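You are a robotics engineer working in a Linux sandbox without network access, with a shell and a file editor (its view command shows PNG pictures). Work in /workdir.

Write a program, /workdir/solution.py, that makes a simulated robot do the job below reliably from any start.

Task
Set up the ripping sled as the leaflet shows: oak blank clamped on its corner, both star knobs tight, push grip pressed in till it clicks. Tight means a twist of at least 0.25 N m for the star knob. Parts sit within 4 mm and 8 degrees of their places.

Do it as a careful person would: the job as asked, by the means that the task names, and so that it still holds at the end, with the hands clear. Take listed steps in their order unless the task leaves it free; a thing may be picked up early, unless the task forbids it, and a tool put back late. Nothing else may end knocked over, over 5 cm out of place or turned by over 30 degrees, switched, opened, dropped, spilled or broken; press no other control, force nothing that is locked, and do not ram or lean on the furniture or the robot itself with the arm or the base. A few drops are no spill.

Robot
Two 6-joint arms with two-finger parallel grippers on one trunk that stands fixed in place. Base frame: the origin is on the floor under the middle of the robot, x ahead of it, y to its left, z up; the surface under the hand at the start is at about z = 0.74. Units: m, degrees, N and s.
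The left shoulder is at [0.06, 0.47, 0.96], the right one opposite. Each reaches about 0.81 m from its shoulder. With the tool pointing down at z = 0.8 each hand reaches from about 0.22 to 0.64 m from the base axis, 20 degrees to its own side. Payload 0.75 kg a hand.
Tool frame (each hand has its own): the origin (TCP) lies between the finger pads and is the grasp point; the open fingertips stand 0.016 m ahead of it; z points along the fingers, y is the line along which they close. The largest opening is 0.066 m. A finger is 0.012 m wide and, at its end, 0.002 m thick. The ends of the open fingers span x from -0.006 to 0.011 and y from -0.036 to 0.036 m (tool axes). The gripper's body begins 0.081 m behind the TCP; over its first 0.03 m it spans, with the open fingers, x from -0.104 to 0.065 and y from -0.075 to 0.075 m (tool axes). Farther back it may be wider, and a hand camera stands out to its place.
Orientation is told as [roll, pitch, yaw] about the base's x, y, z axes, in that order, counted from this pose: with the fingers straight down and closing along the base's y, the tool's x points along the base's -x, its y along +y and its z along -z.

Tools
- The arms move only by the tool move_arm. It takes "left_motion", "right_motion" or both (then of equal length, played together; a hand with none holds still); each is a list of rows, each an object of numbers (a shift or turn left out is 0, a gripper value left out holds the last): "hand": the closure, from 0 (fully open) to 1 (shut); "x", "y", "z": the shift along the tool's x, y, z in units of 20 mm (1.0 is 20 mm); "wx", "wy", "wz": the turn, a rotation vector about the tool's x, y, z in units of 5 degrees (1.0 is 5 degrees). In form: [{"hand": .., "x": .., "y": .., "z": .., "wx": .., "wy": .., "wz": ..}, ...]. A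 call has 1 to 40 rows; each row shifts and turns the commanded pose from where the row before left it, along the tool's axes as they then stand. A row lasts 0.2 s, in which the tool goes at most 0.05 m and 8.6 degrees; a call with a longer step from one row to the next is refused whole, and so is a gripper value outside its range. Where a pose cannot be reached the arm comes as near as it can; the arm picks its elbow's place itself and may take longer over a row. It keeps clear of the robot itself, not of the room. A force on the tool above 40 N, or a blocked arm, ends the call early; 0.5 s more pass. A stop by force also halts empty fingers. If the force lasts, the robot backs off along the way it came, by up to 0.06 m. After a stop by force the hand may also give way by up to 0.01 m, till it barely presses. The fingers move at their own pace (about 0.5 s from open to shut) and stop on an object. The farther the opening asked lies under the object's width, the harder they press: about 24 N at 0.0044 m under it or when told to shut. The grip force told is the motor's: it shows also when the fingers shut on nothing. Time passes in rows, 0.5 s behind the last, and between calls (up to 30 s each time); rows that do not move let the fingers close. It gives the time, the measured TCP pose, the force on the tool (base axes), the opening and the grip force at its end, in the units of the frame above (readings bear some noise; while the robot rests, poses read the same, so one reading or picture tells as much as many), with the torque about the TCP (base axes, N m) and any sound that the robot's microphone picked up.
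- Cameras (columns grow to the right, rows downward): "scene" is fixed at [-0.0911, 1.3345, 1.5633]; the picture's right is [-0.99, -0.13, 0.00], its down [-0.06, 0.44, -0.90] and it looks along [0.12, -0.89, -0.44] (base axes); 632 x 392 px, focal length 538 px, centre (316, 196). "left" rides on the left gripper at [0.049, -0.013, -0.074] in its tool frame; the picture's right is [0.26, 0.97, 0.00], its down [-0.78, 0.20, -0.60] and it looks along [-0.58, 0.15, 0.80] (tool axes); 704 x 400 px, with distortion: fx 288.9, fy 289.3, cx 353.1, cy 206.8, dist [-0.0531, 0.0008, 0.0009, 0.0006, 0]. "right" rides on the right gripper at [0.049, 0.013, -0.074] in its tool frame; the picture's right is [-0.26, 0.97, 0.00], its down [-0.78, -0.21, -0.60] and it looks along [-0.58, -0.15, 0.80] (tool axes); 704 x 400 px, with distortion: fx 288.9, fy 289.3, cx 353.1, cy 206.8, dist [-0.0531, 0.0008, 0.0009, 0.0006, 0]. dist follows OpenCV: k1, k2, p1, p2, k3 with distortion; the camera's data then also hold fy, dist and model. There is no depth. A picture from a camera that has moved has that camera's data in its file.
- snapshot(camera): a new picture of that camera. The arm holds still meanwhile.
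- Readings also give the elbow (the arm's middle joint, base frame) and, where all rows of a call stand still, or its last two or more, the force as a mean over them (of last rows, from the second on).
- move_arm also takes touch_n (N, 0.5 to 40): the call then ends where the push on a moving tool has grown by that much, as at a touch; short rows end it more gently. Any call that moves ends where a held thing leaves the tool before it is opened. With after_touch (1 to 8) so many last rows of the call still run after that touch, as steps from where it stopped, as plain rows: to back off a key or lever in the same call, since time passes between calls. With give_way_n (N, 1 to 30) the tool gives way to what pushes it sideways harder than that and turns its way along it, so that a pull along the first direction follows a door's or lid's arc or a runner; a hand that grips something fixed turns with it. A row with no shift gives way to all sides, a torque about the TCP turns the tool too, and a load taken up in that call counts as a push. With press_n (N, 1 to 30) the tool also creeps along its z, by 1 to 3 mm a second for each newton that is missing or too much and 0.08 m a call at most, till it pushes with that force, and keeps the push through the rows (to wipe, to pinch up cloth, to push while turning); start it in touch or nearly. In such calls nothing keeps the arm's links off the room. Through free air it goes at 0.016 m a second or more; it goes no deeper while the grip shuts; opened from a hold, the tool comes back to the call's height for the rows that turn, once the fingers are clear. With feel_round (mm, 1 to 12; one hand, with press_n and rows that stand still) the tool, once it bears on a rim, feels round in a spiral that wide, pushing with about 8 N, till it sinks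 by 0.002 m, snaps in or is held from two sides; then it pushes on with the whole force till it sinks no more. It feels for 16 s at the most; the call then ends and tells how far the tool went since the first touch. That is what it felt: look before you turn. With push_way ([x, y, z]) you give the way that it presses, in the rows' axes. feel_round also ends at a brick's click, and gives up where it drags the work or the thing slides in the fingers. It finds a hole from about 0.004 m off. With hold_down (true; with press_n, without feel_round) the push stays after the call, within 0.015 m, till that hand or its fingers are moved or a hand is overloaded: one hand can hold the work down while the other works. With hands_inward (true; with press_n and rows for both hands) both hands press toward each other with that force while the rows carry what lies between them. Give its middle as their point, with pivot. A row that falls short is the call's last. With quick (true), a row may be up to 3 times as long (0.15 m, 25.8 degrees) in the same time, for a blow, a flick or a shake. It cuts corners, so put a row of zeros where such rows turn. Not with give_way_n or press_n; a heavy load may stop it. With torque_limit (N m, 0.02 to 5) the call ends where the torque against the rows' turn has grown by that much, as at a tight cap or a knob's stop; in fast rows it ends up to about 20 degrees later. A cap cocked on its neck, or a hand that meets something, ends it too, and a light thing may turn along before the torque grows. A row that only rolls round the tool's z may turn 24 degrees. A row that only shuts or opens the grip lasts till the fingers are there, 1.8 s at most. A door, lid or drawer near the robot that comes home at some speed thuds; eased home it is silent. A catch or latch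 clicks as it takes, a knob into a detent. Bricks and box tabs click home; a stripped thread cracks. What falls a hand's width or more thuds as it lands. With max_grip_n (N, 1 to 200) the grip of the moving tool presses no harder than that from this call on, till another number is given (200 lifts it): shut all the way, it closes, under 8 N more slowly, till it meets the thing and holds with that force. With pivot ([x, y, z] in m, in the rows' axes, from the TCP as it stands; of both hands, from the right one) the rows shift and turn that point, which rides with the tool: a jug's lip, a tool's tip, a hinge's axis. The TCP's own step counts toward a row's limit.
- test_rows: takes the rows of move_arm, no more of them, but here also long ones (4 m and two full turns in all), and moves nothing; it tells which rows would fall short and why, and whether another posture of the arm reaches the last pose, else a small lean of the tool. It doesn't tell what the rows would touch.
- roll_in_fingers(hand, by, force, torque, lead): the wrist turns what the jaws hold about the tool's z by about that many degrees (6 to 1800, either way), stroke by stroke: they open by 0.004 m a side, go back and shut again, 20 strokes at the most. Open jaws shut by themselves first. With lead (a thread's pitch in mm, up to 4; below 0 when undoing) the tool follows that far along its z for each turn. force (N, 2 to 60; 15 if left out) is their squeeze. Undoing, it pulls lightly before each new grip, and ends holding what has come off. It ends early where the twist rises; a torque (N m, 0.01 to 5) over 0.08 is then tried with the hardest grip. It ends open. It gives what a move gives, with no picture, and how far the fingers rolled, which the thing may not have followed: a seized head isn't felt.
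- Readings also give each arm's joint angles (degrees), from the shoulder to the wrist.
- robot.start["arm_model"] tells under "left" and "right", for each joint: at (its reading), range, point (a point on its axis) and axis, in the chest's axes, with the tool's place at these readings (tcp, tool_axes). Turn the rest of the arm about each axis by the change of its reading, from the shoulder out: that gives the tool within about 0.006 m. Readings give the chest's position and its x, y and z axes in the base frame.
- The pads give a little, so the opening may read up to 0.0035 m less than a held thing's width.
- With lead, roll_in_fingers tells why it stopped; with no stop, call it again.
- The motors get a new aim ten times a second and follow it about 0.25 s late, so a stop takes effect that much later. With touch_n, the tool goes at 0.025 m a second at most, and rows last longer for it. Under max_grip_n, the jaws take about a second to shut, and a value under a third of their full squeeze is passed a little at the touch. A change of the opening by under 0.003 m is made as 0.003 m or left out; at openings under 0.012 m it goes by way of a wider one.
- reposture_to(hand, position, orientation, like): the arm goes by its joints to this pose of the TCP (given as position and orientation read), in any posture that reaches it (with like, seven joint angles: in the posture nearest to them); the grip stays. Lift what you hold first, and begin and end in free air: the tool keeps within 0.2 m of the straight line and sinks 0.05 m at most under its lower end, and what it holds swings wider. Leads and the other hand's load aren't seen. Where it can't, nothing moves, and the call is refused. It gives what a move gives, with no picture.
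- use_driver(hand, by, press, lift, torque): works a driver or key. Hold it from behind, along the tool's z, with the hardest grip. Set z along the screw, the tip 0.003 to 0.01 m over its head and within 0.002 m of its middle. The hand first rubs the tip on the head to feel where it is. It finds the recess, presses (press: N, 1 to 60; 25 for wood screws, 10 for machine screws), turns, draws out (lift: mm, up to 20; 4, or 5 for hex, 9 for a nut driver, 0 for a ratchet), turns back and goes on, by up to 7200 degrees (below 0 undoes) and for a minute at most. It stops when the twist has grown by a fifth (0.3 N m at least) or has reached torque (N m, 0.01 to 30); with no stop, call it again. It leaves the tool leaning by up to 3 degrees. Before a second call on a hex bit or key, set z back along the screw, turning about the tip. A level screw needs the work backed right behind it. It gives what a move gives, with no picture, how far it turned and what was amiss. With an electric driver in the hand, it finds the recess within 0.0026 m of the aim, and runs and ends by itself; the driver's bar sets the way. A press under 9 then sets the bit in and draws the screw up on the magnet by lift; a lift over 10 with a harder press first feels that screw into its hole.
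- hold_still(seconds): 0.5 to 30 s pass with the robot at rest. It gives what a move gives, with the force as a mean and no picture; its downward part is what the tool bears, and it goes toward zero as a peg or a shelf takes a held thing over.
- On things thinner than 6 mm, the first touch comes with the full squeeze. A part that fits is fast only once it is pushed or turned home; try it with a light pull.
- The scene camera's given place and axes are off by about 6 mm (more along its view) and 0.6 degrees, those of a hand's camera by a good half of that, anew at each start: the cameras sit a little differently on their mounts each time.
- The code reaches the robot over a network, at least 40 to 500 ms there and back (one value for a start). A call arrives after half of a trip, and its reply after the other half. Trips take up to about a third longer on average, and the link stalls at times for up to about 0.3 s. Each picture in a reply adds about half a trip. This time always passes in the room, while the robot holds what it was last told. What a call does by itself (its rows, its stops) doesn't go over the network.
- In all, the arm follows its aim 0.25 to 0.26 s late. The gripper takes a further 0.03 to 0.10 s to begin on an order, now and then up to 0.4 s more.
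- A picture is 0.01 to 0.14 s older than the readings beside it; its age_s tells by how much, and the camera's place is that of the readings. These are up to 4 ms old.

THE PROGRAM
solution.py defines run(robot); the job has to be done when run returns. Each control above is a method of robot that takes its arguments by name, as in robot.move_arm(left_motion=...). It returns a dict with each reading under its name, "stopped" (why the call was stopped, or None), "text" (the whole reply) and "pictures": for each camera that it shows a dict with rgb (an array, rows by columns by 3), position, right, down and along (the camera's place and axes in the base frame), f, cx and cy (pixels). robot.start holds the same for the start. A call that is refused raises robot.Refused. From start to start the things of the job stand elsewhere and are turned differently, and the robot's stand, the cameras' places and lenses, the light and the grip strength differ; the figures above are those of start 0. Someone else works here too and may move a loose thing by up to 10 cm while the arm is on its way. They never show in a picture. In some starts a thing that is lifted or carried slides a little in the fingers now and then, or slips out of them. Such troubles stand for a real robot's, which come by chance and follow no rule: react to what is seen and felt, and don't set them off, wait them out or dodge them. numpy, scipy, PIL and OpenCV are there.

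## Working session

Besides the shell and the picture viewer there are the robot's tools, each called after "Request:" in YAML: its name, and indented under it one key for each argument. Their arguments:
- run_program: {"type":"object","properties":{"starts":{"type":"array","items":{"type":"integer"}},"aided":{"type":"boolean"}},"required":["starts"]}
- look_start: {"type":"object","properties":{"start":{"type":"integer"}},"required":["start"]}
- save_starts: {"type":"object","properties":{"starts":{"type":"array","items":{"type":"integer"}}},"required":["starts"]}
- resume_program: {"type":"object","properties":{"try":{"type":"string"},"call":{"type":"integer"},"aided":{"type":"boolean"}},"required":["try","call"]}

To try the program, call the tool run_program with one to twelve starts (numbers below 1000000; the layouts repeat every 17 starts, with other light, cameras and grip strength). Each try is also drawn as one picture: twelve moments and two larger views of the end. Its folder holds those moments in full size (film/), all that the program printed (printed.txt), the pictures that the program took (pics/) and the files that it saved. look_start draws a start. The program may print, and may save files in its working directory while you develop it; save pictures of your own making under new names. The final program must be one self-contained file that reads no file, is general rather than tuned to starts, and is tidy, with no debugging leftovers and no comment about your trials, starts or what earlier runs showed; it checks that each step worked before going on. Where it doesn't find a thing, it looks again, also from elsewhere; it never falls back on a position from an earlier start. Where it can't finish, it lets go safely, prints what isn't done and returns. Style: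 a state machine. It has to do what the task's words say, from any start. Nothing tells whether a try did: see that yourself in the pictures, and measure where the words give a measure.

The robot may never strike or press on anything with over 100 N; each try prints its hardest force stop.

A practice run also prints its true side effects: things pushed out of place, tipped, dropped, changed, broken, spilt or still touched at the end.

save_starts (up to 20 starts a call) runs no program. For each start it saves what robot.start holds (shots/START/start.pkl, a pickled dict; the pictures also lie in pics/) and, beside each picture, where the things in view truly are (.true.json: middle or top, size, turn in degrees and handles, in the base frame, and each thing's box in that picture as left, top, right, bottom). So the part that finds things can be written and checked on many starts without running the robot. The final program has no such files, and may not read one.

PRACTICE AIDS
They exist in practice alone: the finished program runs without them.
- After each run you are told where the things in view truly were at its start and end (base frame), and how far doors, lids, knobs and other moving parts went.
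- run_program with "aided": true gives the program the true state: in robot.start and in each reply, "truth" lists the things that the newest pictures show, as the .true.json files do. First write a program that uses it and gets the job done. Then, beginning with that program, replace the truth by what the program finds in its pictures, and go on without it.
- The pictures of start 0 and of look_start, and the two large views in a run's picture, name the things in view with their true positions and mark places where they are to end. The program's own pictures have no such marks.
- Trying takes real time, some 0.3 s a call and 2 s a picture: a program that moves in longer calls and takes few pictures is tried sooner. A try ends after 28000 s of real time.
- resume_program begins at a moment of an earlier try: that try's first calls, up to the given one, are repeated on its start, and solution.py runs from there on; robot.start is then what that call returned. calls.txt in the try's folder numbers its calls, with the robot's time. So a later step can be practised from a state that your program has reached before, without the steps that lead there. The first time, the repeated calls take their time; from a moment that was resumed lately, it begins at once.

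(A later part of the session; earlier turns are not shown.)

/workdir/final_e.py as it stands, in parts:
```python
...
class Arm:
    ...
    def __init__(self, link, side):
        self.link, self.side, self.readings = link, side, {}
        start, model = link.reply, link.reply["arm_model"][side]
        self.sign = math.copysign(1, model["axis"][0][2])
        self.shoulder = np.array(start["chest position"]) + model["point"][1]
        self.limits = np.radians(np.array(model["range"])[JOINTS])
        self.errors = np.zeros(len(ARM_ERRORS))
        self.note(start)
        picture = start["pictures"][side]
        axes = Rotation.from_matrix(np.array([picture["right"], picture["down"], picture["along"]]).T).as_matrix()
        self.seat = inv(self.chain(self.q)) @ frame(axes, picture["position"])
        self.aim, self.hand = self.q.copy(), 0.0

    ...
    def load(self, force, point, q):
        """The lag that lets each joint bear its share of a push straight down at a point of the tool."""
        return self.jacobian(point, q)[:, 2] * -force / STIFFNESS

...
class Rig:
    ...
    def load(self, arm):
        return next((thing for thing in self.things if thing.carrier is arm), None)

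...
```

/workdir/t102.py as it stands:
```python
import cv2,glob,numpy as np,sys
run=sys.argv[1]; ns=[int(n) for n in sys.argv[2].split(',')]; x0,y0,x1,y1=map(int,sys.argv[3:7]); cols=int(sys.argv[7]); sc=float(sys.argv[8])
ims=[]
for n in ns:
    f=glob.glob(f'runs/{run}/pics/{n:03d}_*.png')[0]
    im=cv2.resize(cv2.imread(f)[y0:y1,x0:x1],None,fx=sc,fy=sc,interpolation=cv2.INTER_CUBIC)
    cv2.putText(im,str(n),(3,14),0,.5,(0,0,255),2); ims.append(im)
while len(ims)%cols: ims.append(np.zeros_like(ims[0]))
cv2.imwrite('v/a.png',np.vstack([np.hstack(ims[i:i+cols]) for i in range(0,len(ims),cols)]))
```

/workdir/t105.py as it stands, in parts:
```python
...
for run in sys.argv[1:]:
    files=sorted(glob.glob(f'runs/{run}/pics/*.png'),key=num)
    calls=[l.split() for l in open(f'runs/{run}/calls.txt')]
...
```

View /workdir/v/a.png

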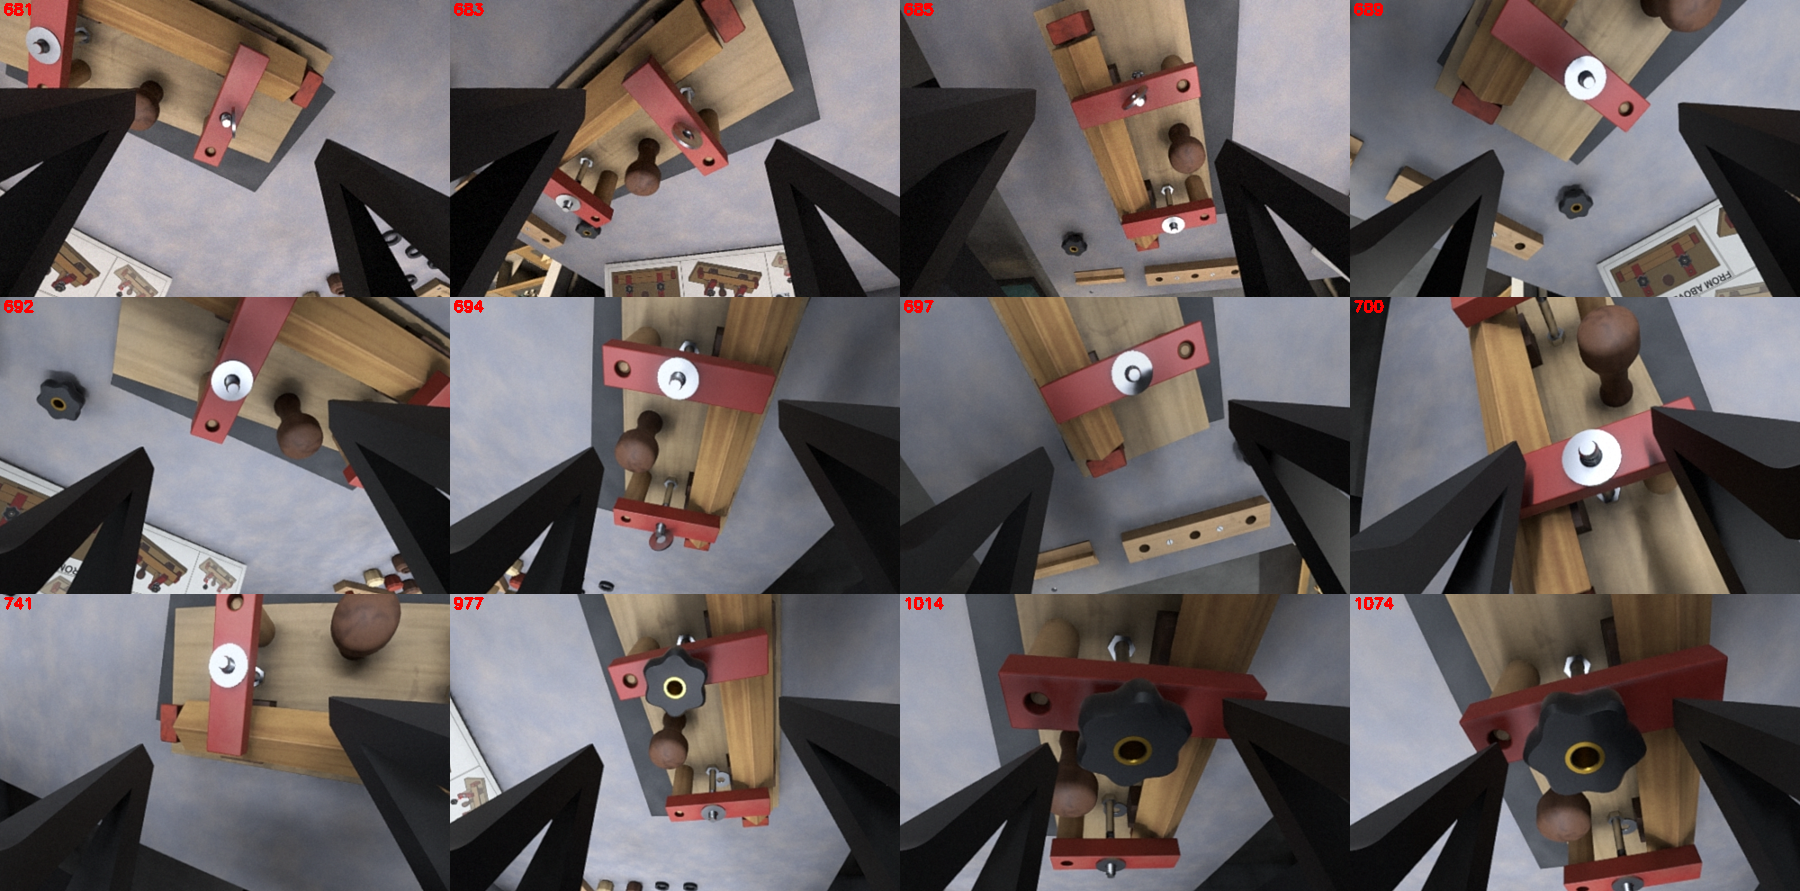

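```bash
cd /workdir; grep -n "def likeliest" -A22 src/h_find.py; grep -n "def surest" -A5 src/h_find.py; grep -n "likeliest(" src/*.py; cat > t106.py <<'E'
"""for each run: the pictures in which a hand holds a knob over a stud, found by a dark blob between the fingers"""
import sys,glob,cv2,json,numpy as np
num=lambda f:int(f.split('/')[-1].split('_')[0])
rows=[]
for run in sys.argv[1:]:
    files=sorted(glob.glob(f'runs/{run}/pics/*.png'),key=num)
    picks=[]
    for f in files[len(files)//2:]:
        im=cv2.imread(f)
        if im.shape[1]!=704: continue
        hsv=cv2.cvtColor(im,cv2.COLOR_BGR2HSV)
        red=((hsv[...,0]<8)|(hsv[...,0]>172))&(hsv[...,1]>80)&(hsv[...,2]>50)
        brass=(hsv[...,0]>17)&(hsv[...,0]<32)&(hsv[...,1]>150)
        z=json.load(open(f[:-3]+'json'))['position'][2]
        picks.append((f,z,brass[130:230,310:400].sum(),red[:200,200:500].sum(),np.median(hsv[150:175,325:385,2])))
    # a knob fetch ends with a low picture over the table; the next pictures show the stud
    idx=[i for i,p in enumerate(picks) if i and picks[i-1][1]<0.9 and p[1]>0.93 and p[2]>15]
    print(run,[num(picks[i][0]) for i in idx])
    ims=[]
    for i in idx[-3:]:
        for p in picks[i:i+2]:
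            im=cv2.imread(p[0])[:240,190:510]; im=np.uint8(255*(im/255.)**0.7)
            cv2.putText(im,run[-3:]+' '+str(num(p[0])),(5,18),0,.6,(0,0,255),2); ims.append(cv2.resize(im,None,fx=.85,fy=.85))
    ims+= [np.zeros((204,272,3),np.uint8)]*(6-len(ims))
    rows.append(np.hstack(ims))
cv2.imwrite('v/a.png',np.vstack(rows))
E
./py t106.py 059_start215 059_start216 059_start217 059_start218 060_start219 060_start221 060_start222 060_start223 060_start224
```

```text
264:def likeliest(kind, poses, lean, sights, ground, known):
265-    """The matches, surest first, that these guesses lead to; the thing may lean by so many degrees."""
266-    others, matches = bodies(known), []
267-    for pose in poses:
268-        near = nearest(sights, kind, apply(pose, kind.middle), 4)
269-        match = lay_over(kind, pose, resting(kind, pose, 4, 8, 3, lean), near, others, (6, 4, 2.5, 1.5, 1, 0.8))
270-        match.bonus = 0.1 * (tinted(kind, match.pose, near) - 0.5) - 30 * max(misfit(kind, match.pose, ground, known) - 3 * MM, 0)
271-        on_edge = kind is WASHER and abs(match.pose[2, 2]) < math.cos(62 * DEG)
272-        if not on_edge and is_new(kind, match, sights, known):
273-            matches.append(match)
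274-    return surest(matches)
275-
276-
277-def pick_out(kind, spot, reach, sights, ground, known):
278-    """The best match for a thing that lies within reach of a spot in any way at all."""
279-    matches, middle = [NO_MATCH], shift(*kind.middle)
280-    for turns, propped, count in ((lies(kind), False, 12), (tumbles(kind), True, 40)):
281-        if matches[0].sureness < 0.6:
282-            guesses = peaks(*fallen(kind, turns, spot, reach, sights, ground, propped), count, 8 * MM)
283-            matches = surest(matches + likeliest(kind, guesses, 10 if propped else 5, sights, ground, known))
284-    for steps in np.random.default_rng(0).normal(0, np.r_[mm(2.5, 2.5, 2.5), [6 * DEG] * 3], (3, 8, 6)):
285-        if 0.25 < matches[0].sureness < 0.6:
286-            guesses = [matches[0].pose @ middle @ nudge(step) @ inv(middle) for step in steps]
13:def surest(matches):
14-    return sorted(matches, key=lambda match: -match.sureness)
15-
16-
17-class Thing:
18-    """A thing on the table, in a hand, or in its seat on the sled."""
src/h_find.py:264:def likeliest(kind, poses, lean, sights, ground, known):
src/h_find.py:283:            matches = surest(matches + likeliest(kind, guesses, 10 if propped else 5, sights, ground, known))
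src/h_find.py:287:            matches = surest(matches + likeliest(kind, guesses, 10, sights, ground, known))
src/j_rig.py:412:        for match in sorted(likeliest(kind, poses, 7, sights, ground, self.things), key=promise, reverse=True):
059_start215 [500, 737, 791, 983]
059_start216 [646, 793]
059_start217 [522, 782, 987]
059_start218 [692, 985]
060_start219 [614, 683, 854]
060_start221 [373, 627, 849]
060_start222 [667, 916]
060_start223 [385, 635, 788]
060_start224 [794, 1026]
```

View /workdir/v/a.png

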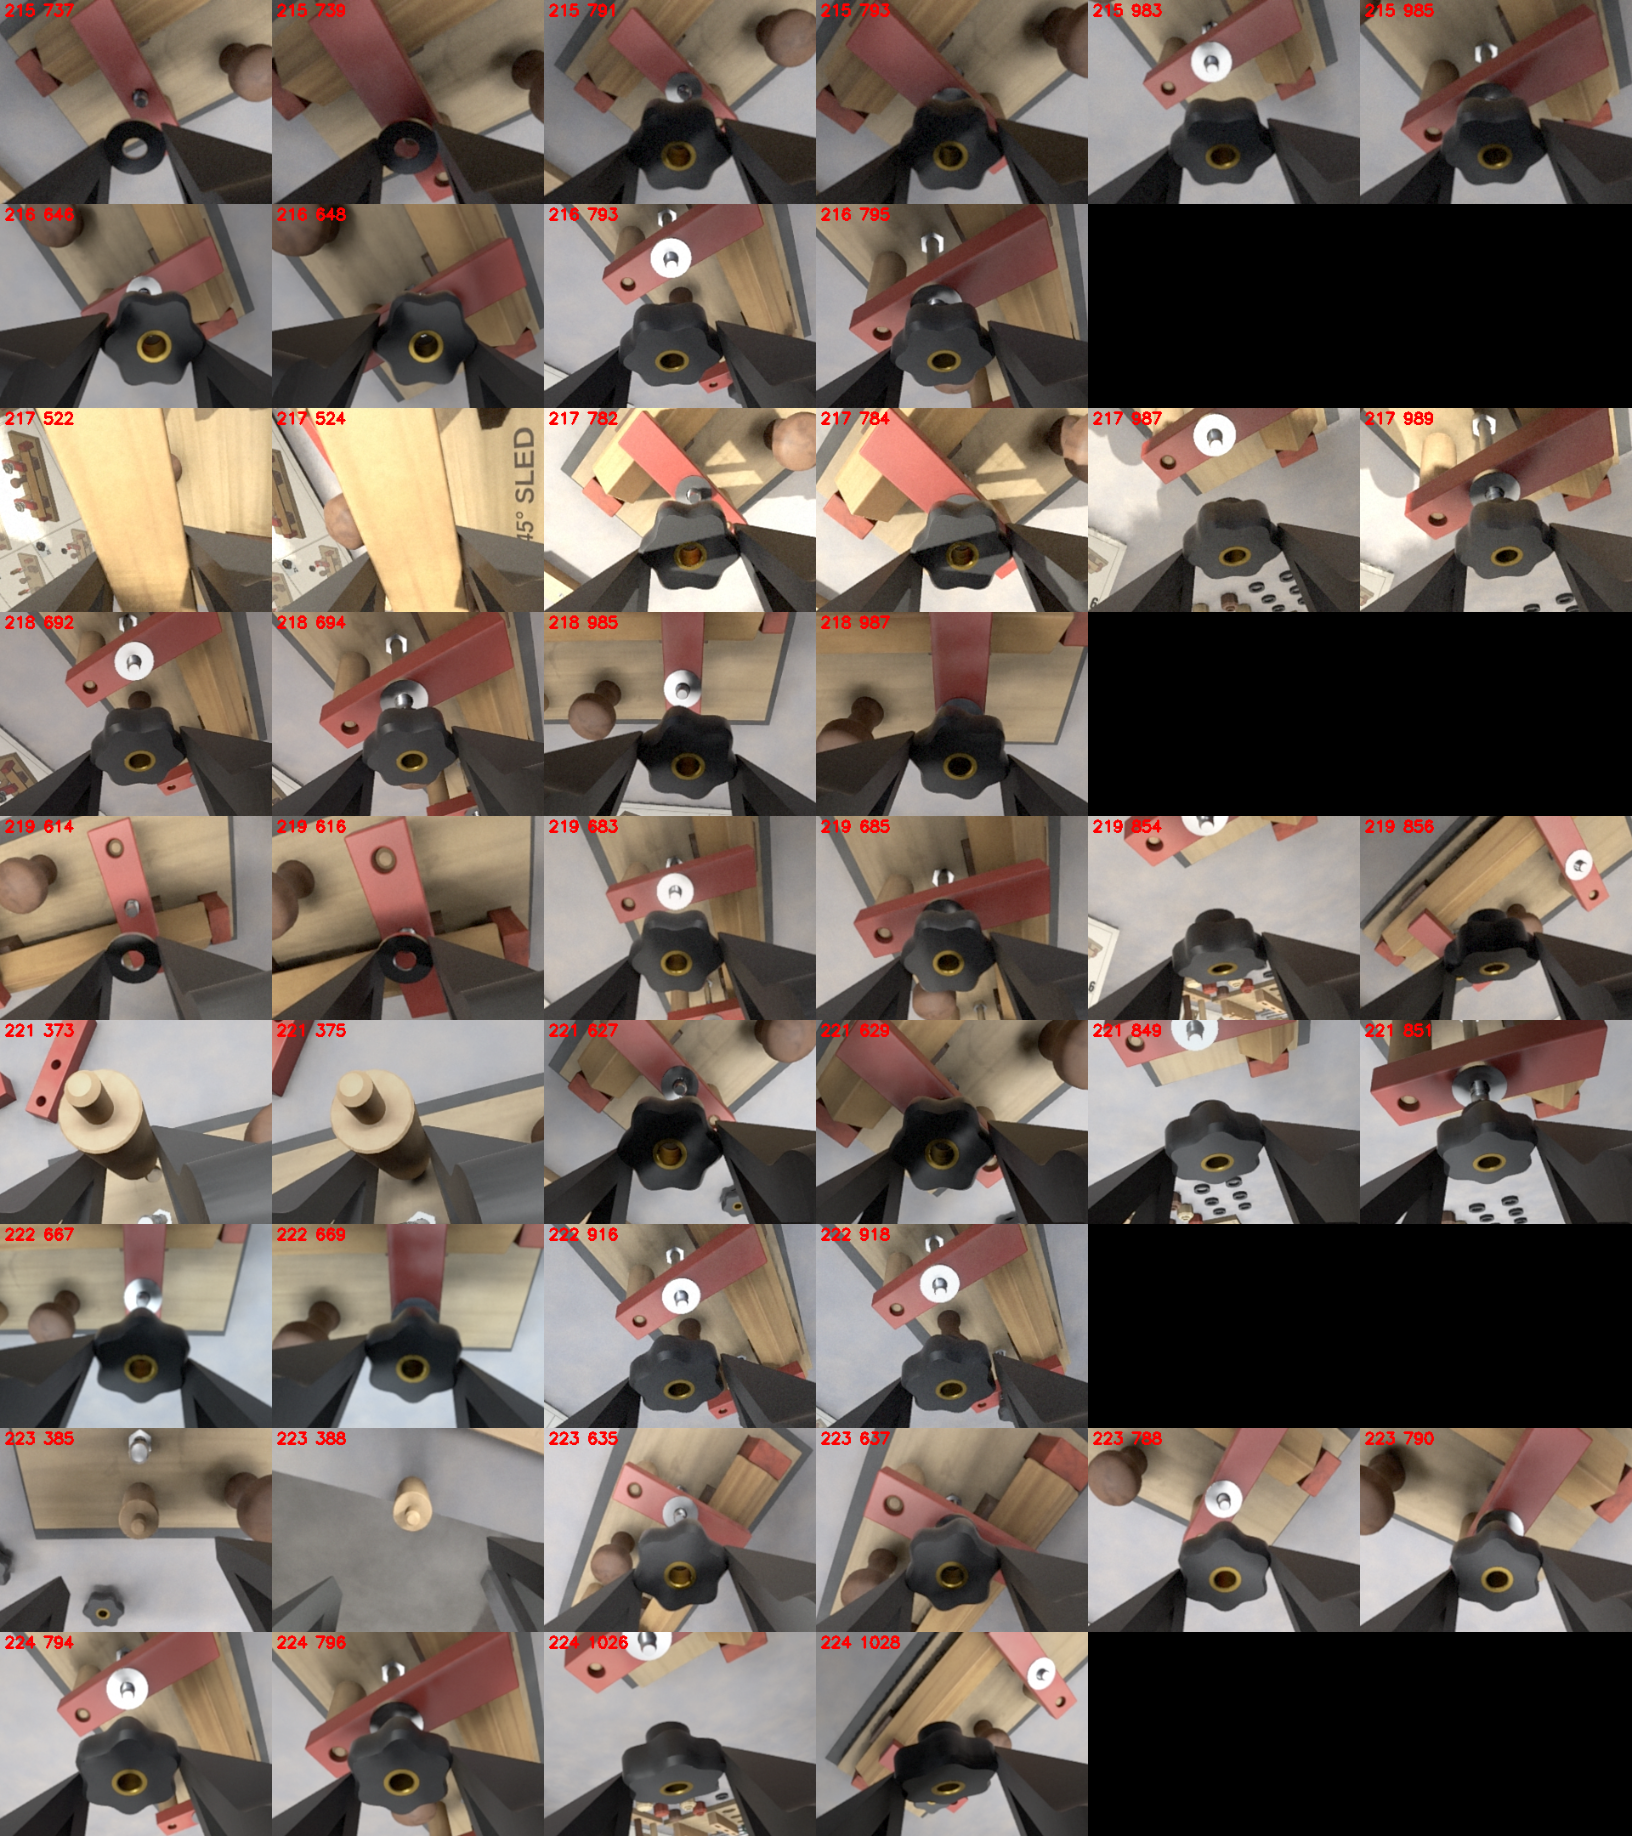

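```bash
cd /workdir; grep -n "def is_new" -A22 src/h_find.py; grep -n "def misfit" -A16 src/h_find.py; grep -n "def bodies" -A5 src/*.py; grep -n "is_new(" src/*.py; grep -n "def fallen" -A32 src/h_find.py; grep -n "def tumbles" -A10 src/h_find.py; grep -n "def next_move" -A45 src/i_plan.py
```

```text
182:def is_new(kind, match, sights, known):
183-    """Whether there is room for a thing of this kind at a match, and its colour; a close match needs less of that."""
184-    least = np.interp(match.sureness, (0.5, 0.7), (0.4, 0.15))
185-    return (all(apart(kind, match.pose, thing) for thing in known)
186-            and (not any(kind.tint) or tinted(kind, match.pose, sights) > least))
187-
188-
189-def seeds_for(kind, sights, table, known, count):
190-    """Where to look for so many things of a kind as they are laid out: each a way to lie, a spot and the reach round it."""
191-    if kind is WASHER:
192-        return [(way, thing.pose @ shift(x, 0, 12 * MM - 1.4 * way[2, 3]), 24 * MM)
193-                for way in kind.rests for thing in known if thing.kind is RAIL for x in mm(-24, 24)]
194-    way, taken, spares = kind.rests[0], footprints(known, table), 4 if kind.radius > 0.07 else 11
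195-    return [(way, seed, 12 * MM) for seed in colour_seeds(kind, way, sights, table, taken, count + spares)]
196-
197-
198-def find(kind, seeds, sights, known, count):
199-    """Up to so many things of this kind near the seeds that are not among the known ones."""
200-    others, found = bodies(known), []
201-    matches = [match for way, seed, reach in seeds for match in search(kind, way, seed, reach, sights, others)]
202-    for match in surest(matches):
203-        if len(found) >= count and is_new(kind, match, sights, known + found): say("   next", kind.name, match.merit, match.sureness, apply(match.pose, kind.middle) / MM); break  #dev
204-        if len(found) < count and match.sureness > 0.43 and is_new(kind, match, sights, known + found):
256:def misfit(kind, pose, ground, known):
257-    """How far a thing at this pose would sink into the table or a known thing, or float over them."""
258-    points = apply(pose, kind.cloud[::3])
259-    sunk = [np.sort(thing.kind.shape.depth(apply(inv(thing.pose), points)))[-4] for thing in known]
260-    heights = points[:, 2] - ground.table
261-    return max(sunk + [-heights.min(), (heights - ground.heights[Space.cells(points)]).min()])
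262-
263-
264-def likeliest(kind, poses, lean, sights, ground, known):
265-    """The matches, surest first, that these guesses lead to; the thing may lean by so many degrees."""
266-    others, matches = bodies(known), []
267-    for pose in poses:
268-        near = nearest(sights, kind, apply(pose, kind.middle), 4)
269-        match = lay_over(kind, pose, resting(kind, pose, 4, 8, 3, lean), near, others, (6, 4, 2.5, 1.5, 1, 0.8))
270-        match.bonus = 0.1 * (tinted(kind, match.pose, near) - 0.5) - 30 * max(misfit(kind, match.pose, ground, known) - 3 * MM, 0)
271-        on_edge = kind is WASHER and abs(match.pose[2, 2]) < math.cos(62 * DEG)
272-        if not on_edge and is_new(kind, match, sights, known):
src/h_find.py:37:def bodies(things, but=None):
src/h_find.py-38-    return [(thing.kind.shape, thing.pose) for thing in things if thing is not but]
src/h_find.py-39-
src/h_find.py-40-
src/h_find.py-41-def likeness(view, tint):
src/h_find.py-42-    """How much each pixel has this tint; no tint at all stands for black. Glare makes a strong tint paler."""
src/h_find.py:182:def is_new(kind, match, sights, known):
src/h_find.py:203:        if len(found) >= count and is_new(kind, match, sights, known + found): say("   next", kind.name, match.merit, match.sureness, apply(match.pose, kind.middle) / MM); break  #dev
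src/h_find.py:204:        if len(found) < count and match.sureness > 0.43 and is_new(kind, match, sights, known + found):
src/h_find.py:272:        if not on_edge and is_new(kind, match, sights, known):
225:def fallen(kind, turns, spot, reach, sights, ground, propped):
226-    """The scores and the poses of the best guesses for a thing that lies on the ground within reach of a spot.
227-
228-    A propped thing has to lie where the ground is uneven.
229-    """
230-    steps, marks, poses = np.arange(-reach, reach + MM, 4 * MM), [0.0], [np.eye(4)]
231-    spots = np.array([(spot[0] + x, spot[1] + y, ground.table) for x in steps for y in steps])
232-    sights = nearest(sights, kind, np.r_[spot[:2], ground.table], 3)
233-    tints = [cv2.blur(likeness(sight.view, kind.tint), (5, 5)) for sight in sights if any(kind.tint)]
234-    backs = [inv(sight.camera) for sight in sights]
235-    for turn in turns if sights else ():
236-        cloud = (kind.cloud[::len(kind.cloud) // 50] - kind.middle) @ turn.T
237-        under = ground.heights[Space.cells(spots[:, None] + cloud)]
238-        middles = spots + np.outer((under - cloud[:, 2]).max(1), UP)
239-        if propped:
240-            middles = middles[np.ptp(ground.heights[Space.cells(spots[:, None] + 1.25 * cloud)], axis=1) > 2 * MM]
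241-        if tints:
242-            cells = [sight.view.cell(sight.view.pixels(apply(back, middles))) for sight, back in zip(sights, backs)]
243-            shares = [(tint[row, col] - 0.22) * shown for tint, (row, col, shown) in zip(tints, cells)]
244-            middles = middles[sum(shares) > 0]
245-        if len(middles):
246-            pose = frame(turn, middles.mean(0)) @ shift(*-kind.middle)
247-            motions = np.tile(np.eye(4), (len(middles), 1, 1))
248-            motions[:, :3, 3] = (middles - middles.mean(0)) @ turn
249-            scores = np.mean([scan(sight.view, kind.shape, back @ pose, motions, 5 if norm(apply(back, spot)) > 0.22 else 9, 60)
250-                              for sight, back in zip(sights, backs)], 0)
251-            chosen = np.argsort(-scores)[:1 + 60 // len(turns)]
252-            marks, poses = marks + list(scores[chosen]), poses + list(pose @ motions[chosen])
253-    return np.array(marks), np.array(poses)
254-
255-
256-def misfit(kind, pose, ground, known):
257-    """How far a thing at this pose would sink into the table or a known thing, or float over them."""
219:def tumbles(kind):
220-    """Turns of all sorts; a washer that is seen on edge can't be told from any other edge."""
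221-    turns = Rotation.random(500 if kind.round else 3000, random_state=0).as_matrix()
222-    return turns[np.abs(turns[:, 2, 2]) > 0.5] if kind is WASHER else turns
223-
224-
225-def fallen(kind, turns, spot, reach, sights, ground, propped):
226-    """The scores and the poses of the best guesses for a thing that lies on the ground within reach of a spot.
227-
228-    A propped thing has to lie where the ground is uneven.
229-    """
362:    def next_move(self, seats):
363-        """The plan to follow next, given the seats whose turn it is; None if there is none."""
364-        due = self.loose(seats[0].kind)
365-        return (self.rescue() or self.unblock([thing for thing in due if not self.planner(thing, due).holds()])
366-                or self.deliver(seats) or self.unblock(due))
367-
368-    def rescue(self):
369-        """A plan to move a later part now, or what is in its way, if the parts before it would put it out of reach."""
370-        for step in self.steps:
371-            ghosts = self.before(step)
372-            for thing in self.loose(step[0].kind) if ghosts else ():
373-                fresh = thing not in self.prospects
374-                if fresh:
375-                    gone = [other for seat in ghosts for other in self.loose(seat.kind)]
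376-                    holds = self.planner(thing, gone, ghosts + step[:2 * len(step) - 2]).holds()
377-                    self.prospects[thing] = holds[0].cost if holds and not self.astray(thing) else np.inf
378-                prospect, plan = self.prospects[thing], Plan()
379-                holds = self.planner(thing).holds(shunned=self.shunned) if prospect > 8 else []
380-                if holds and holds[0].cost < max(prospect - 3, 2 * prospect - 13):
381-                    planner = self.planner(thing, ghosts=ghosts)
382-                    plan = cheapest(planner.indirect(holds, seat) for seat in step)
383-                elif fresh and prospect == np.inf:
384-                    plan = self.unblock([thing]) or plan
385-                if plan.cost < 20 + prospect:
386-                    say("rescue", thing.kind.name, float(prospect), float(plan.cost))  #dev
387-                    del self.prospects[thing]
388-                    self.prospects.pop(plan.thing, None)
389-                    return plan
390-        return None
391-
392-    def deliver(self, seats):
393-        """The plan that best gets a loose part on its way to one of these seats, with an eye to its twin."""
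394-        plans = {}
395-        for thing in self.loose(seats[0].kind):
396-            planner = self.planner(thing)
397-            holds = planner.holds(shunned=self.shunned)
398-            plans.update({(thing, seat): (planner, holds, planner.direct(holds, seat)) for seat in seats})
399-
400-        def cost(pair):
401-            rest = sum(min(plans[other][2].cost, 12) for other in plans if not set(other) & set(pair))
402-            far = norm(pair[0].middle - apply(self.rig.sled.pose, pair[1].pose[:3, 3]))
403-            return min(plans[pair][2].cost, 12) + 0.99 * rest + 0.01 * far - 24 * self.astray(pair[0])
404-
405-        for thing, seat in sorted(plans, key=cost):
406-            planner, holds, _ = plans[thing, seat]
407-            plan = planner.way(holds, seat)
```

```bash
cd /workdir && grep -n "def apart" -A14 src/*.py; grep -n "def washer_shape" -A6 src/e_parts.py; grep -n "^WASHER\|^BAR\|^KNOB" -A2 src/e_parts.py; grep -n "def depth" -A8 src/b_shape.py; sed -n 17,36p src/h_find.py; grep -n "class Kind" -A28 src/e_parts.py
```

```text
src/h_find.py:175:def apart(kind, pose, thing):
src/h_find.py-176-    """Whether a thing of this kind at this pose is clear of another one's inside."""
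src/h_find.py-177-    inner = apply(inv(thing.pose) @ pose, 0.5 * (kind.cloud[::4] + kind.middle))
src/h_find.py-178-    within = np.any([(inner @ planes[:, :3].T < planes[:, 3]).all(1) for planes, _ in thing.kind.shape.solids], 0)
src/h_find.py-179-    return within.mean() < 0.15 and not is_same(kind, pose, thing)
src/h_find.py-180-
src/h_find.py-181-
src/h_find.py-182-def is_new(kind, match, sights, known):
src/h_find.py-183-    """Whether there is room for a thing of this kind at a match, and its colour; a close match needs less of that."""
src/h_find.py-184-    least = np.interp(match.sureness, (0.5, 0.7), (0.4, 0.15))
src/h_find.py-185-    return (all(apart(kind, match.pose, thing) for thing in known)
src/h_find.py-186-            and (not any(kind.tint) or tinted(kind, match.pose, sights) > least))
src/h_find.py-187-
src/h_find.py-188-
src/h_find.py-189-def seeds_for(kind, sights, table, known, count):
82:def washer_shape():
83-    shape = Shape(1.0 * MM, flat=True)
84-    shape.circle(*mm(12.1, 2))
85-    shape.circle(*mm(4.5, 2))
86-    shape.solid(prism_planes(polygon(11.8 * MM), 0, 1.8 * MM))
87-    return shape
88-
174:BAR = Kind("clamp bar", bar_shape(), (0.7, -0.07), [rest(0), rest(54.2, 0, -90), rest(11.9, 90)], 1, (2, 1),
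175-           count=2, pinches=[((x, 0, 8.5), "y", 24, abs(x) / 25) for x in (0, 17, -22)] + [((-20, 0, 8), "z", 16, 2)])
176:WASHER = Kind("washer", washer_shape(), (0, 0), [rest(0), rest(5, 0, 38)], 24,
177-              count=2, leans=True, pinches=[((0, 0, 1), "y", 24, 0)])
178:KNOB = Kind("star knob", knob_shape(), (0, 0), [rest(0), rest(8.4, 0, 60), rest(19, 0, 90), rest(23, 180)], 6,
179-            count=2, rim=True, pinches=[((0, 0, 18), "y", 38.5, 0), ((0, 0, 15.5), "y", 38.5, 3), ((0, 0, 3), "y", 18, 1)])
180-KINDS = [BLANK, RACK, RAIL, BAR, VEE, STOP, POST, GRIP, KNOB, WASHER]
102:    def depth(self, points):
103-        """How deep each of the points lies within the shape; below zero outside it."""
104-        def within(planes):
105-            return (planes[:, 3] - points @ planes[:, :3].T).min(1)
106-
107-        return np.max([np.min([within(planes)] + [-within(cavity) for cavity in cavities], 0)
108-                       for planes, cavities in self.solids], 0)
109-
110-    def hides(self, points, eye):
class Thing:
    """A thing on the table, in a hand, or in its seat on the sled."""

    def __init__(self, kind, pose, carrier=None):
        self.kind, self.seen = kind, True
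        self.place(pose, carrier)

    def place(self, pose, carrier=None, snug=False):
        """It is at this pose, and from now on rides with the carrier, if any; a snug one can't move on it."""
        self.carrier, self.local, self.snug = carrier, inv(carrier.pose()) @ pose if carrier else pose, snug

    @property
    def pose(self):
        return self.carrier.pose() @ self.local if self.carrier else self.local

    @property
    def middle(self):
        return apply(self.pose, self.kind.middle)


136:class Kind:
137-    """One kind of thing.
138-
139-    tint: its log red and log blue against green, beside the table's; rests: the ways it can lie, the usual one
140-    first; turns: how many turns about its z leave it the same; flips: the same for turns about its x or y;
141-    pinches: where the fingers may take it: the point between the pads, their axis, the width there, a demerit;
142-    leans: it may well lie askew; rim: the fingers can take it all round, though it doesn't look the same.
143-    """
144-
145-    def __init__(self, name, shape, tint, rests, turns, flips=(1, 1), pinches=(), count=1, leans=False, rim=False):
146-        self.name, self.shape, self.tint, self.rests, self.turns = name, shape, tint, rests, turns
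147-        self.pinches, self.count, self.leans, self.round = pinches, count, leans, turns > 12
148-        self.cloud = shape.cloud()
149-        self.middle = np.round((self.cloud.min(0) + self.cloud.max(0)) / 2, 5)
150-        self.radius = float(np.linalg.norm(self.cloud - self.middle, axis=1).max())
151-        self.alike = np.array([shift(*self.middle) @ frame(rot_z(a) @ rot_y(b) @ rot_x(c)) @ shift(*-self.middle)
152-                               for a in circle(turns) for b in circle(flips[1]) for c in circle(flips[0])])
153-        self.as_good = np.array([frame(rot_z(a)) for a in circle(24)]) if rim else self.alike
154-
155-    def lying(self, pose):
156-        """The number of the rest that this pose comes nearest to."""
157-        return int(np.argmax([((way @ self.alike)[:, 2, :3] @ pose[2, :3]).max() for way in self.rests]))
158-
159-
160-SLED = Kind("sled", sled_shape(), (0.12, -0.27), [rest(21)], 1)
161-RACK = Kind("rack", rack_shape(), (0.16, -0.26), [rest(0)], 2, count=2)
162-RAIL = Kind("washer rail", rail_shape(), (0.17, -0.28), [rest(0)], 2)
163-VEE = Kind("vee block", vee_shape(), (0.28, -0.21), [rest(0), rest(24, 0, 90), rest(18, 90), rest(29.8, 180)], 2,
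164-           count=2, pinches=[((0, 0, 15), "y", 36, 0), ((15, 0, 19), "y", 36, 2), ((0, 0, 17), "x", 48, 0.3)])
```

```bash
cd /workdir; sed -n 165,176p src/h_find.py; grep -n "is_same(" src/*.py; grep -n "def take" -A22 src/k_hands.py; sed -n 18,33p src/k_hands.py; grep -n "def refit" -A22 src/j_rig.py; grep -n "def sight_on\|def spot\b\|def relocate\|def track" -A25 src/j_rig.py | head -70; sed -n 663,700p runs/060_start220/calls.txt | tr '\n' ';'
```

```text
    for shape, pose in bodies(things):
        Space.stamp(heights, shape, shift(z=-table) @ pose)
    return cv2.distanceTransform(np.uint8(heights < MM), cv2.DIST_L2, 3) * Space.CELL <= margin


def is_same(kind, pose, thing):
    """Whether what seems to be a thing of this kind at this pose is just this known one; heights are the least sure."""
    return thing.kind is kind and norm((apply(pose, kind.middle) - thing.middle) / [1, 1, 2 if kind is WASHER else 1]) < 0.014


def apart(kind, pose, thing):
    """Whether a thing of this kind at this pose is clear of another one's inside."""
src/h_find.py:170:def is_same(kind, pose, thing):
src/h_find.py:179:    return within.mean() < 0.15 and not is_same(kind, pose, thing)
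src/j_rig.py:238:        mistaken = any(is_same(thing.kind, match.pose, other) for other in self.things if other is not thing)
34:    def take(self, thing, hold, insist):
35-        """Takes a thing up; tells False, with nothing touched, if the hold doesn't suit the way it turns out to lie."""
36-        arm, planned = hold.arm, thing.pose @ hold.grasp
37-        self.use(arm)
38-        sights = self.view(arm, thing, planned[:3, :3])
39-        self.locate(thing, sights)
40-        tool = thing.pose @ hold.grasp
41-        before, now = strain(hold, self.chart([thing]), np.array([planned, tool]), Planner.LIFT)
42-        if now > before + 2 and not insist:
43-            return False
44-        tool = self.approach(thing, hold, tool, sights)
45-        arm.settle(tool, PAD, MM, 1.3 * MM, short=3 * MM * hold.shallow)
46-        if hold.shallow:
47-            arm.drop(arm.pose()[2, 3] - tool[2, 3] + 2 * MM)
48-            arm.bear(2, PAD)
49-        self.grasp(thing, hold)
50-        thing.place(self.in_fingers(thing, hold), arm)
51-        hold.width = hold.least
52-        self.lift(thing, hold, Planner.LIFT)
53-        return True
54-
55-    def lift(self, thing, hold, height):
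56-        """Lifts what the fingers hold; lets go again if that is too heavy to be the part."""
    def approach(self, thing, hold, tool, sights=None):
        """Brings the open fingers to just short of a part, by a last look if there are earlier ones."""
        arm, around = hold.arm, self.chart([thing])
        whole, self.space = self.space, around
        width, out = self.opening(hold, tool, (12 if hold.shallow else 24) * MM), hold.way_out(tool)
        above = max((apply(thing.pose, thing.kind.cloud) - apply(tool, PAD)) @ UP) if out[2] == 1 else 0.02
        self.space = whole
        self.travel(arm, arm.joints(shift(*out * (above + 0.022)) @ tool)[0], width)
        arm.glide(shift(*out * 0.018) @ tool)
        self.space = around
        if sights:
            self.locate(thing, [self.look(arm)] + sights)
            tool = thing.pose @ hold.grasp
        arm.glide(shift(*out * (4 if hold.shallow else 1) * MM) @ tool, 0.006)
        return tool

212:    def refit(self, thing, sights):
213-        """A resting thing's match in pictures from close by, the newest first."""
214-        kind, others, widths = thing.kind, bodies(self.things, thing), (6, 4, 2, 1.2, 0.8)
215-        square = squared(kind, thing.pose, self.table)
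216-        prior = thing.pose if square is None else square
217-        shifts = np.array([shift(x, y) for x in np.arange(-9, 10, 3) * MM for y in np.arange(-9, 10, 3) * MM])
218-        scores = scan(sights[0].view, kind.shape, inv(sights[0].camera) @ prior, inv(prior) @ shifts @ prior, 9)
219-        starts, match = [prior] + peaks(scores, shifts @ prior, 2, 4 * MM), NO_MATCH
220-        if square is not None:
221-            match = best(lay_over(kind, start, resting(kind, start, 3, 4, 0.5, 0.2), sights, others, widths) for start in starts)
222-        if kind is WASHER and 0 < match.score < 0.6 and len(sights) > 1:
223-            match = best([match, lay_over(kind, match.pose, resting(kind, square, 3, 4, 0.5, 0.2), sights[:1], others, widths)])
224-        if kind.leans or match.score < 0.66:
225-            askew = best(lay_over(kind, start, resting(kind, start, 3, 4, 3, 6), sights, others, widths)
226-                         for start in starts + [thing.pose])
227-            sunk = apply(askew.pose, kind.cloud)[:, 2].min() < self.table - 1.2 * MM
228-            say("   askew", match.score, askew.score, gap(prior, askew.pose) / U6)  #dev
229-            match = askew if askew.merit > match.merit + (0.1 if sunk else 0.04) else match
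230-        say("   locate", kind.name, match.score, match.sureness, match.count, gap(prior, match.pose) / U6)  #dev
231-        return match
232-
233-    def locate(self, thing, sights):
234-        """Sets a resting thing's pose by pictures from close by, the newest first."""
663 1335.5 s snapshot;664 1338.7 s move_arm;665 1339.1 s snapshot;666 1340.9 s move_arm;667 1342.5 s move_arm;668 1344.0 s move_arm;669 1345.5 s move_arm;670 1346.9 s move_arm;671 1348.3 s move_arm;672 1349.7 s move_arm;673 1351.0 s move_arm;674 1352.4 s move_arm;675 1353.9 s move_arm;676 1356.0 s move_arm;677 1357.8 s move_arm;678 1358.2 s snapshot;679 1359.7 s reposture_to;680 1361.5 s move_arm;681 1363.6 s move_arm;682 1365.0 s reposture_to;683 1367.9 s move_arm;684 1368.3 s snapshot;685 1371.2 s reposture_to;686 1377.4 s move_arm;687 1377.8 s snapshot;688 1380.0 s move_arm;689 1381.5 s move_arm;690 1382.0 s snapshot;691 1384.4 s move_arm;692 1385.7 s move_arm;693 1387.0 s move_arm;694 1388.4 s move_arm;695 1389.9 s move_arm;696 1391.3 s move_arm;697 1392.6 s move_arm;698 1394.3 s move_arm;699 1396.5 s move_arm;700 1399.0 s move_arm;
```

```bash
cd /workdir; grep -n "def regain" -A24 src/j_rig.py; grep -n "def fix" -A22 src/j_rig.py; grep -n "def lock" -A16 src/j_rig.py; sed -n 233,252p src/j_rig.py; grep -n "def use" -A10 src/j_rig.py; cat src/z_dev.py | head -80; ./py t102.py 060_start220 628,648,661,663,681,683,713,716 0 0 704 400 4 0.65
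```

```text
199:    def regain(self, arm):
200-        """Finds the sled again from farther off."""
201-        for view in NEAR_VIEWS:
202-            for sight in self.tour(arm, self.sled.pose[:3, 3], [view]):
203-                if self.fix(sight, 42) is not None:
204-                    return self.remap()
205-                match = find_sled(sight, self.assembly(), self.table, spread(20, 20, 1, 0.3, 0.3, 8))
206-                if match.score > 0.58 and match.count > 150:
207-                    self.gauge.move(match.pose)
208-                    self.fix(sight)
209-                    return self.remap()
210-        raise Trouble("the sled isn't to be seen")
211-
212-    def refit(self, thing, sights):
213-        """A resting thing's match in pictures from close by, the newest first."""
214-        kind, others, widths = thing.kind, bodies(self.things, thing), (6, 4, 2, 1.2, 0.8)
215-        square = squared(kind, thing.pose, self.table)
216-        prior = thing.pose if square is None else square
217-        shifts = np.array([shift(x, y) for x in np.arange(-9, 10, 3) * MM for y in np.arange(-9, 10, 3) * MM])
218-        scores = scan(sights[0].view, kind.shape, inv(sights[0].camera) @ prior, inv(prior) @ shifts @ prior, 9)
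219-        starts, match = [prior] + peaks(scores, shifts @ prior, 2, 4 * MM), NO_MATCH
220-        if square is not None:
221-            match = best(lay_over(kind, start, resting(kind, start, 3, 4, 0.5, 0.2), sights, others, widths) for start in starts)
222-        if kind is WASHER and 0 < match.score < 0.6 and len(sights) > 1:
223-            match = best([match, lay_over(kind, match.pose, resting(kind, square, 3, 4, 0.5, 0.2), sights[:1], others, widths)])
185:    def fix(self, sight, reach=0):
186-        """Corrects the sled's place and the arm's errors by a picture; gives the sled's pose as that one shows it."""
187-        self.gauge.loosen(0.5 * MM, 0.2 * DEG)
188-        match = self.lock(sight, reach)
189-        if match is None:
190-            return None
191-        shown("fix", (SLED, match.pose))  #dev
192-        moved = gap(self.sled.pose, match.pose)
193-        if norm(moved[:2]) > 3 * MM or abs(moved[5]) > DEG:
194-            self.gauge.loosen(norm(moved[:2]), abs(moved[5]))
195-        seen = inv(sight.camera) @ match.pose
196-        self.gauge.learn([(sight.arm, sight.q, seen, match.info)])
197-        return sight.camera @ seen
198-
199-    def regain(self, arm):
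200-        """Finds the sled again from farther off."""
201-        for view in NEAR_VIEWS:
202-            for sight in self.tour(arm, self.sled.pose[:3, 3], [view]):
203-                if self.fix(sight, 42) is not None:
204-                    return self.remap()
205-                match = find_sled(sight, self.assembly(), self.table, spread(20, 20, 1, 0.3, 0.3, 8))
206-                if match.score > 0.58 and match.count > 150:
207-                    self.gauge.move(match.pose)
172:    def lock(self, sight, reach):
173-        """The sled's match in a picture, within so many millimetres of its place; None if it isn't plain to see."""
174-        cov, shape, pose = 4 * self.gauge.doubt(sight), self.assembly(), self.sled.pose
175-        others = bodies([thing for thing in self.things if not thing.snug], self.sled)
176-        others.append((GRIPPER, self.other(sight.arm).pose()))
177-        match = fit([(sight.view, sight.camera, others)], shape, pose, cov, (5, 3, 2, 1.2, 0.8, 0.8))
178-        if reach and match.count > 20 and (match.score < 0.64 or cov[3, 3] > DEG ** 2):
179-            wide = roam(sight, shape, pose, cov + spread(5, 5, 0, 0, 0, 3), others, reach)
180-            say("   roamed", match.score, "->", wide.score, wide.count, gap(pose, wide.pose) / U6)  #dev
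181-            match = wide if wide.merit > max(match.merit + 0.04, 0.56) and wide.count > 80 else match
182-        say("   sled", match.score, match.count, gap(pose, match.pose) / U6)  #dev
183-        return match if match.merit > 0.54 else None
184-
185-    def fix(self, sight, reach=0):
186-        """Corrects the sled's place and the arm's errors by a picture; gives the sled's pose as that one shows it."""
187-        self.gauge.loosen(0.5 * MM, 0.2 * DEG)
188-        match = self.lock(sight, reach)
    def locate(self, thing, sights):
        """Sets a resting thing's pose by pictures from close by, the newest first."""
        match = self.refit(thing, sights)
        shown("locate", (thing.kind, match.pose))  #dev
        newest = lay_over(thing.kind, match.pose, spread(1, 1, 1, 1, 1, 1), sights[:1], bodies(self.things, thing), (1.2, 0.8))
        mistaken = any(is_same(thing.kind, match.pose, other) for other in self.things if other is not thing)
        # The outlines of turned wood are faint, so its colour counts as well.
        least = 0.31 if thing.kind in (POST, GRIP) and tinted(thing.kind, match.pose, sights[:1]) > 0.6 else 0.38
        if match.sureness < least or newest.count > 30 and newest.score < least - 0.08 or mistaken:
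            raise Lost(thing)
        sunk = self.table - apply(match.pose, thing.kind.cloud)[:, 2].min() if thing.kind is WASHER else 0
        thing.place(shift(z=max(sunk - 0.2 * MM, 0)) @ match.pose, thing.carrier)

    def behold(self, thing, sight):
        """Sets a held thing's pose in the fingers by a picture, and notes whether it could be made out."""
        kind, others = thing.kind, bodies(self.things, thing)
        local, play = (centred(thing.local), 0.7) if kind is POST else (thing.local, 2)
        prior, pad = thing.carrier.pose() @ local, inv(local) @ shift(*PAD)
        cov = adjoint(pad) @ spread(1.2, 0.3 * play, 1.2, play, 5, play) @ adjoint(pad).T
        slides = np.array([pad @ frame(rot_y(a * DEG), mm(x, 0, z)) @ inv(pad)
112:    def use(self, arm):
113-        """Readies one arm for work, and gets the other out of its way."""
114-        self.remap()
115-        self.park(self.other(arm))
116-        arm.sync()
117-
118-    def vantage(self, arm, point, distance, turn):
119-        """Joint readings at which the camera looks at a point from about so far, the tool turned about like this."""
120-        options = np.array(list(itertools.product(range(-40, 41, 10), range(-30, 51, 10), (1, 1.2, 1.45, 1.75))))
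121-        outward = rot_z(heading(point - arm.shoulder))
122-        poses = np.tile(np.eye(4), (len(options), 1, 1))
import pickle, io, time, traceback, os  #dev
ALL = {kind.name: kind for kind in KINDS + [SLED]}  #dev
RESUME = None  #dev
def PATCH(job):  #dev
    for seat in sum(job.steps, []): seat.__dict__.setdefault("misses", 0)  #dev
    job.foreman.__dict__.setdefault("removals", 0)  #dev
    for thing in job.rig.things: thing.__dict__.setdefault("seen", True)  #dev
    if job.plan.hold: job.plan.hold.__dict__.setdefault("shallow", False)  #dev
    if not hasattr(job.rig, "missing"): job.rig.missing = [Thing(job.missed[0], shift(*job.missed[1]) @ shift(*-job.missed[0].middle))] if job.missed else []  #dev
class Saver(pickle.Pickler):  #dev
    def persistent_id(self, o):  #dev
        if isinstance(o, Kind): return o.name  #dev
        if isinstance(o, (Space, Trouble, Sight)): return "none"  #dev
        if isinstance(o, dict) and "pictures" in o: return "reply"  #dev
        if o is LOG["robot"]: return "robot"  #dev
        if o is LOG.get("clutter") or o is LOG.get("bare"): return "clutter" if o is LOG["clutter"] else "bare"  #dev
class Loader(pickle.Unpickler):  #dev
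    def persistent_load(self, name): return ALL.get(name) or LOG.get(name)  #dev
    def find_class(self, module, name): return globals()[name] if name in globals() and name[0].isupper() else super().find_class(module, name)  #dev
def flat(o):  #dev
    return type(o).__name__, o.__dict__  #dev
def rebuild(name):  #dev
    return globals()[name].__new__(globals()[name])  #dev
def keep(job, state):  #dev
    import sys, types  #dev
    module = sys.modules.setdefault(Job.__module__, types.ModuleType(Job.__module__)); module.__dict__.update({k: v for k, v in globals().items() if isinstance(v, type)})  #dev
    LOG["clutter"], LOG["bare"] = job.rig.clutter, job.rig.bare  #dev
    f = io.BytesIO(); Saver(f).dump(job); LOG.setdefault("keeps", {})[LOG["count"]] = (state.__name__, f.getvalue())  #dev
def tell_plan(plan):  #dev
    tilt = lambda T: round(math.degrees(math.acos(min(1, -T[2, 2]))))  #dev
    say("PLAN", plan.thing.kind.name, plan.thing.middle / MM, plan.hold.arm.side, "tilt", tilt(plan.thing.pose @ plan.hold.grasp), ">" if plan.seat else "~", tilt(plan.target @ plan.hold.grasp), "pad", apply(plan.hold.grasp, PAD) / MM, "cost", float(plan.cost), "to", plan.target[:3, 3] / MM)  #dev
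def debug(robot):  #dev
    LOG["robot"], LOG["reply"] = robot, robot.start; t0 = time.process_time()  #dev
    if not RESUME:  #dev
        job = Job(robot); state = job.survey  #dev
    else:  #dev
        old = min((pickle.load(open(f"/workdir/v/ck/{name}.pkl", "rb")) for name in RESUME), key=lambda old: abs(old["clock"] - robot.start["clock"])); LOG.update(clutter=old["clutter"], bare=old["bare"], count=old["call"])  #dev
        job = Loader(io.BytesIO(old["data"])).load(); PATCH(job); job.rig.remap(); state = getattr(job, old["state"]); say("RESUMED", old["call"], old["clock"], robot.start["clock"])  #dev
    try:  #dev
        job.run(state)  #dev
    except Exception:  #dev
        say("CRASH", traceback.format_exc())  #dev
    finally:  #dev
        say("END cpu", round(time.process_time() - t0), "t", round(LOG.get("clock", 0)))  #dev
        del LOG["robot"], LOG["reply"]; pickle.dump(LOG, open("log.pkl", "wb")); open("log.txt", "w").write("\n".join(LOG["text"]) + "\n")  #dev
        print("\n".join(line[:150] for line in LOG["text"] if any(w in line for w in ("TROUBLE", "END", "NOT IN", "REFUSED", "SLID", "TWIST")) ) + "".join(line[-700:] for line in LOG["text"] if "CRASH" in line))  #dev
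```

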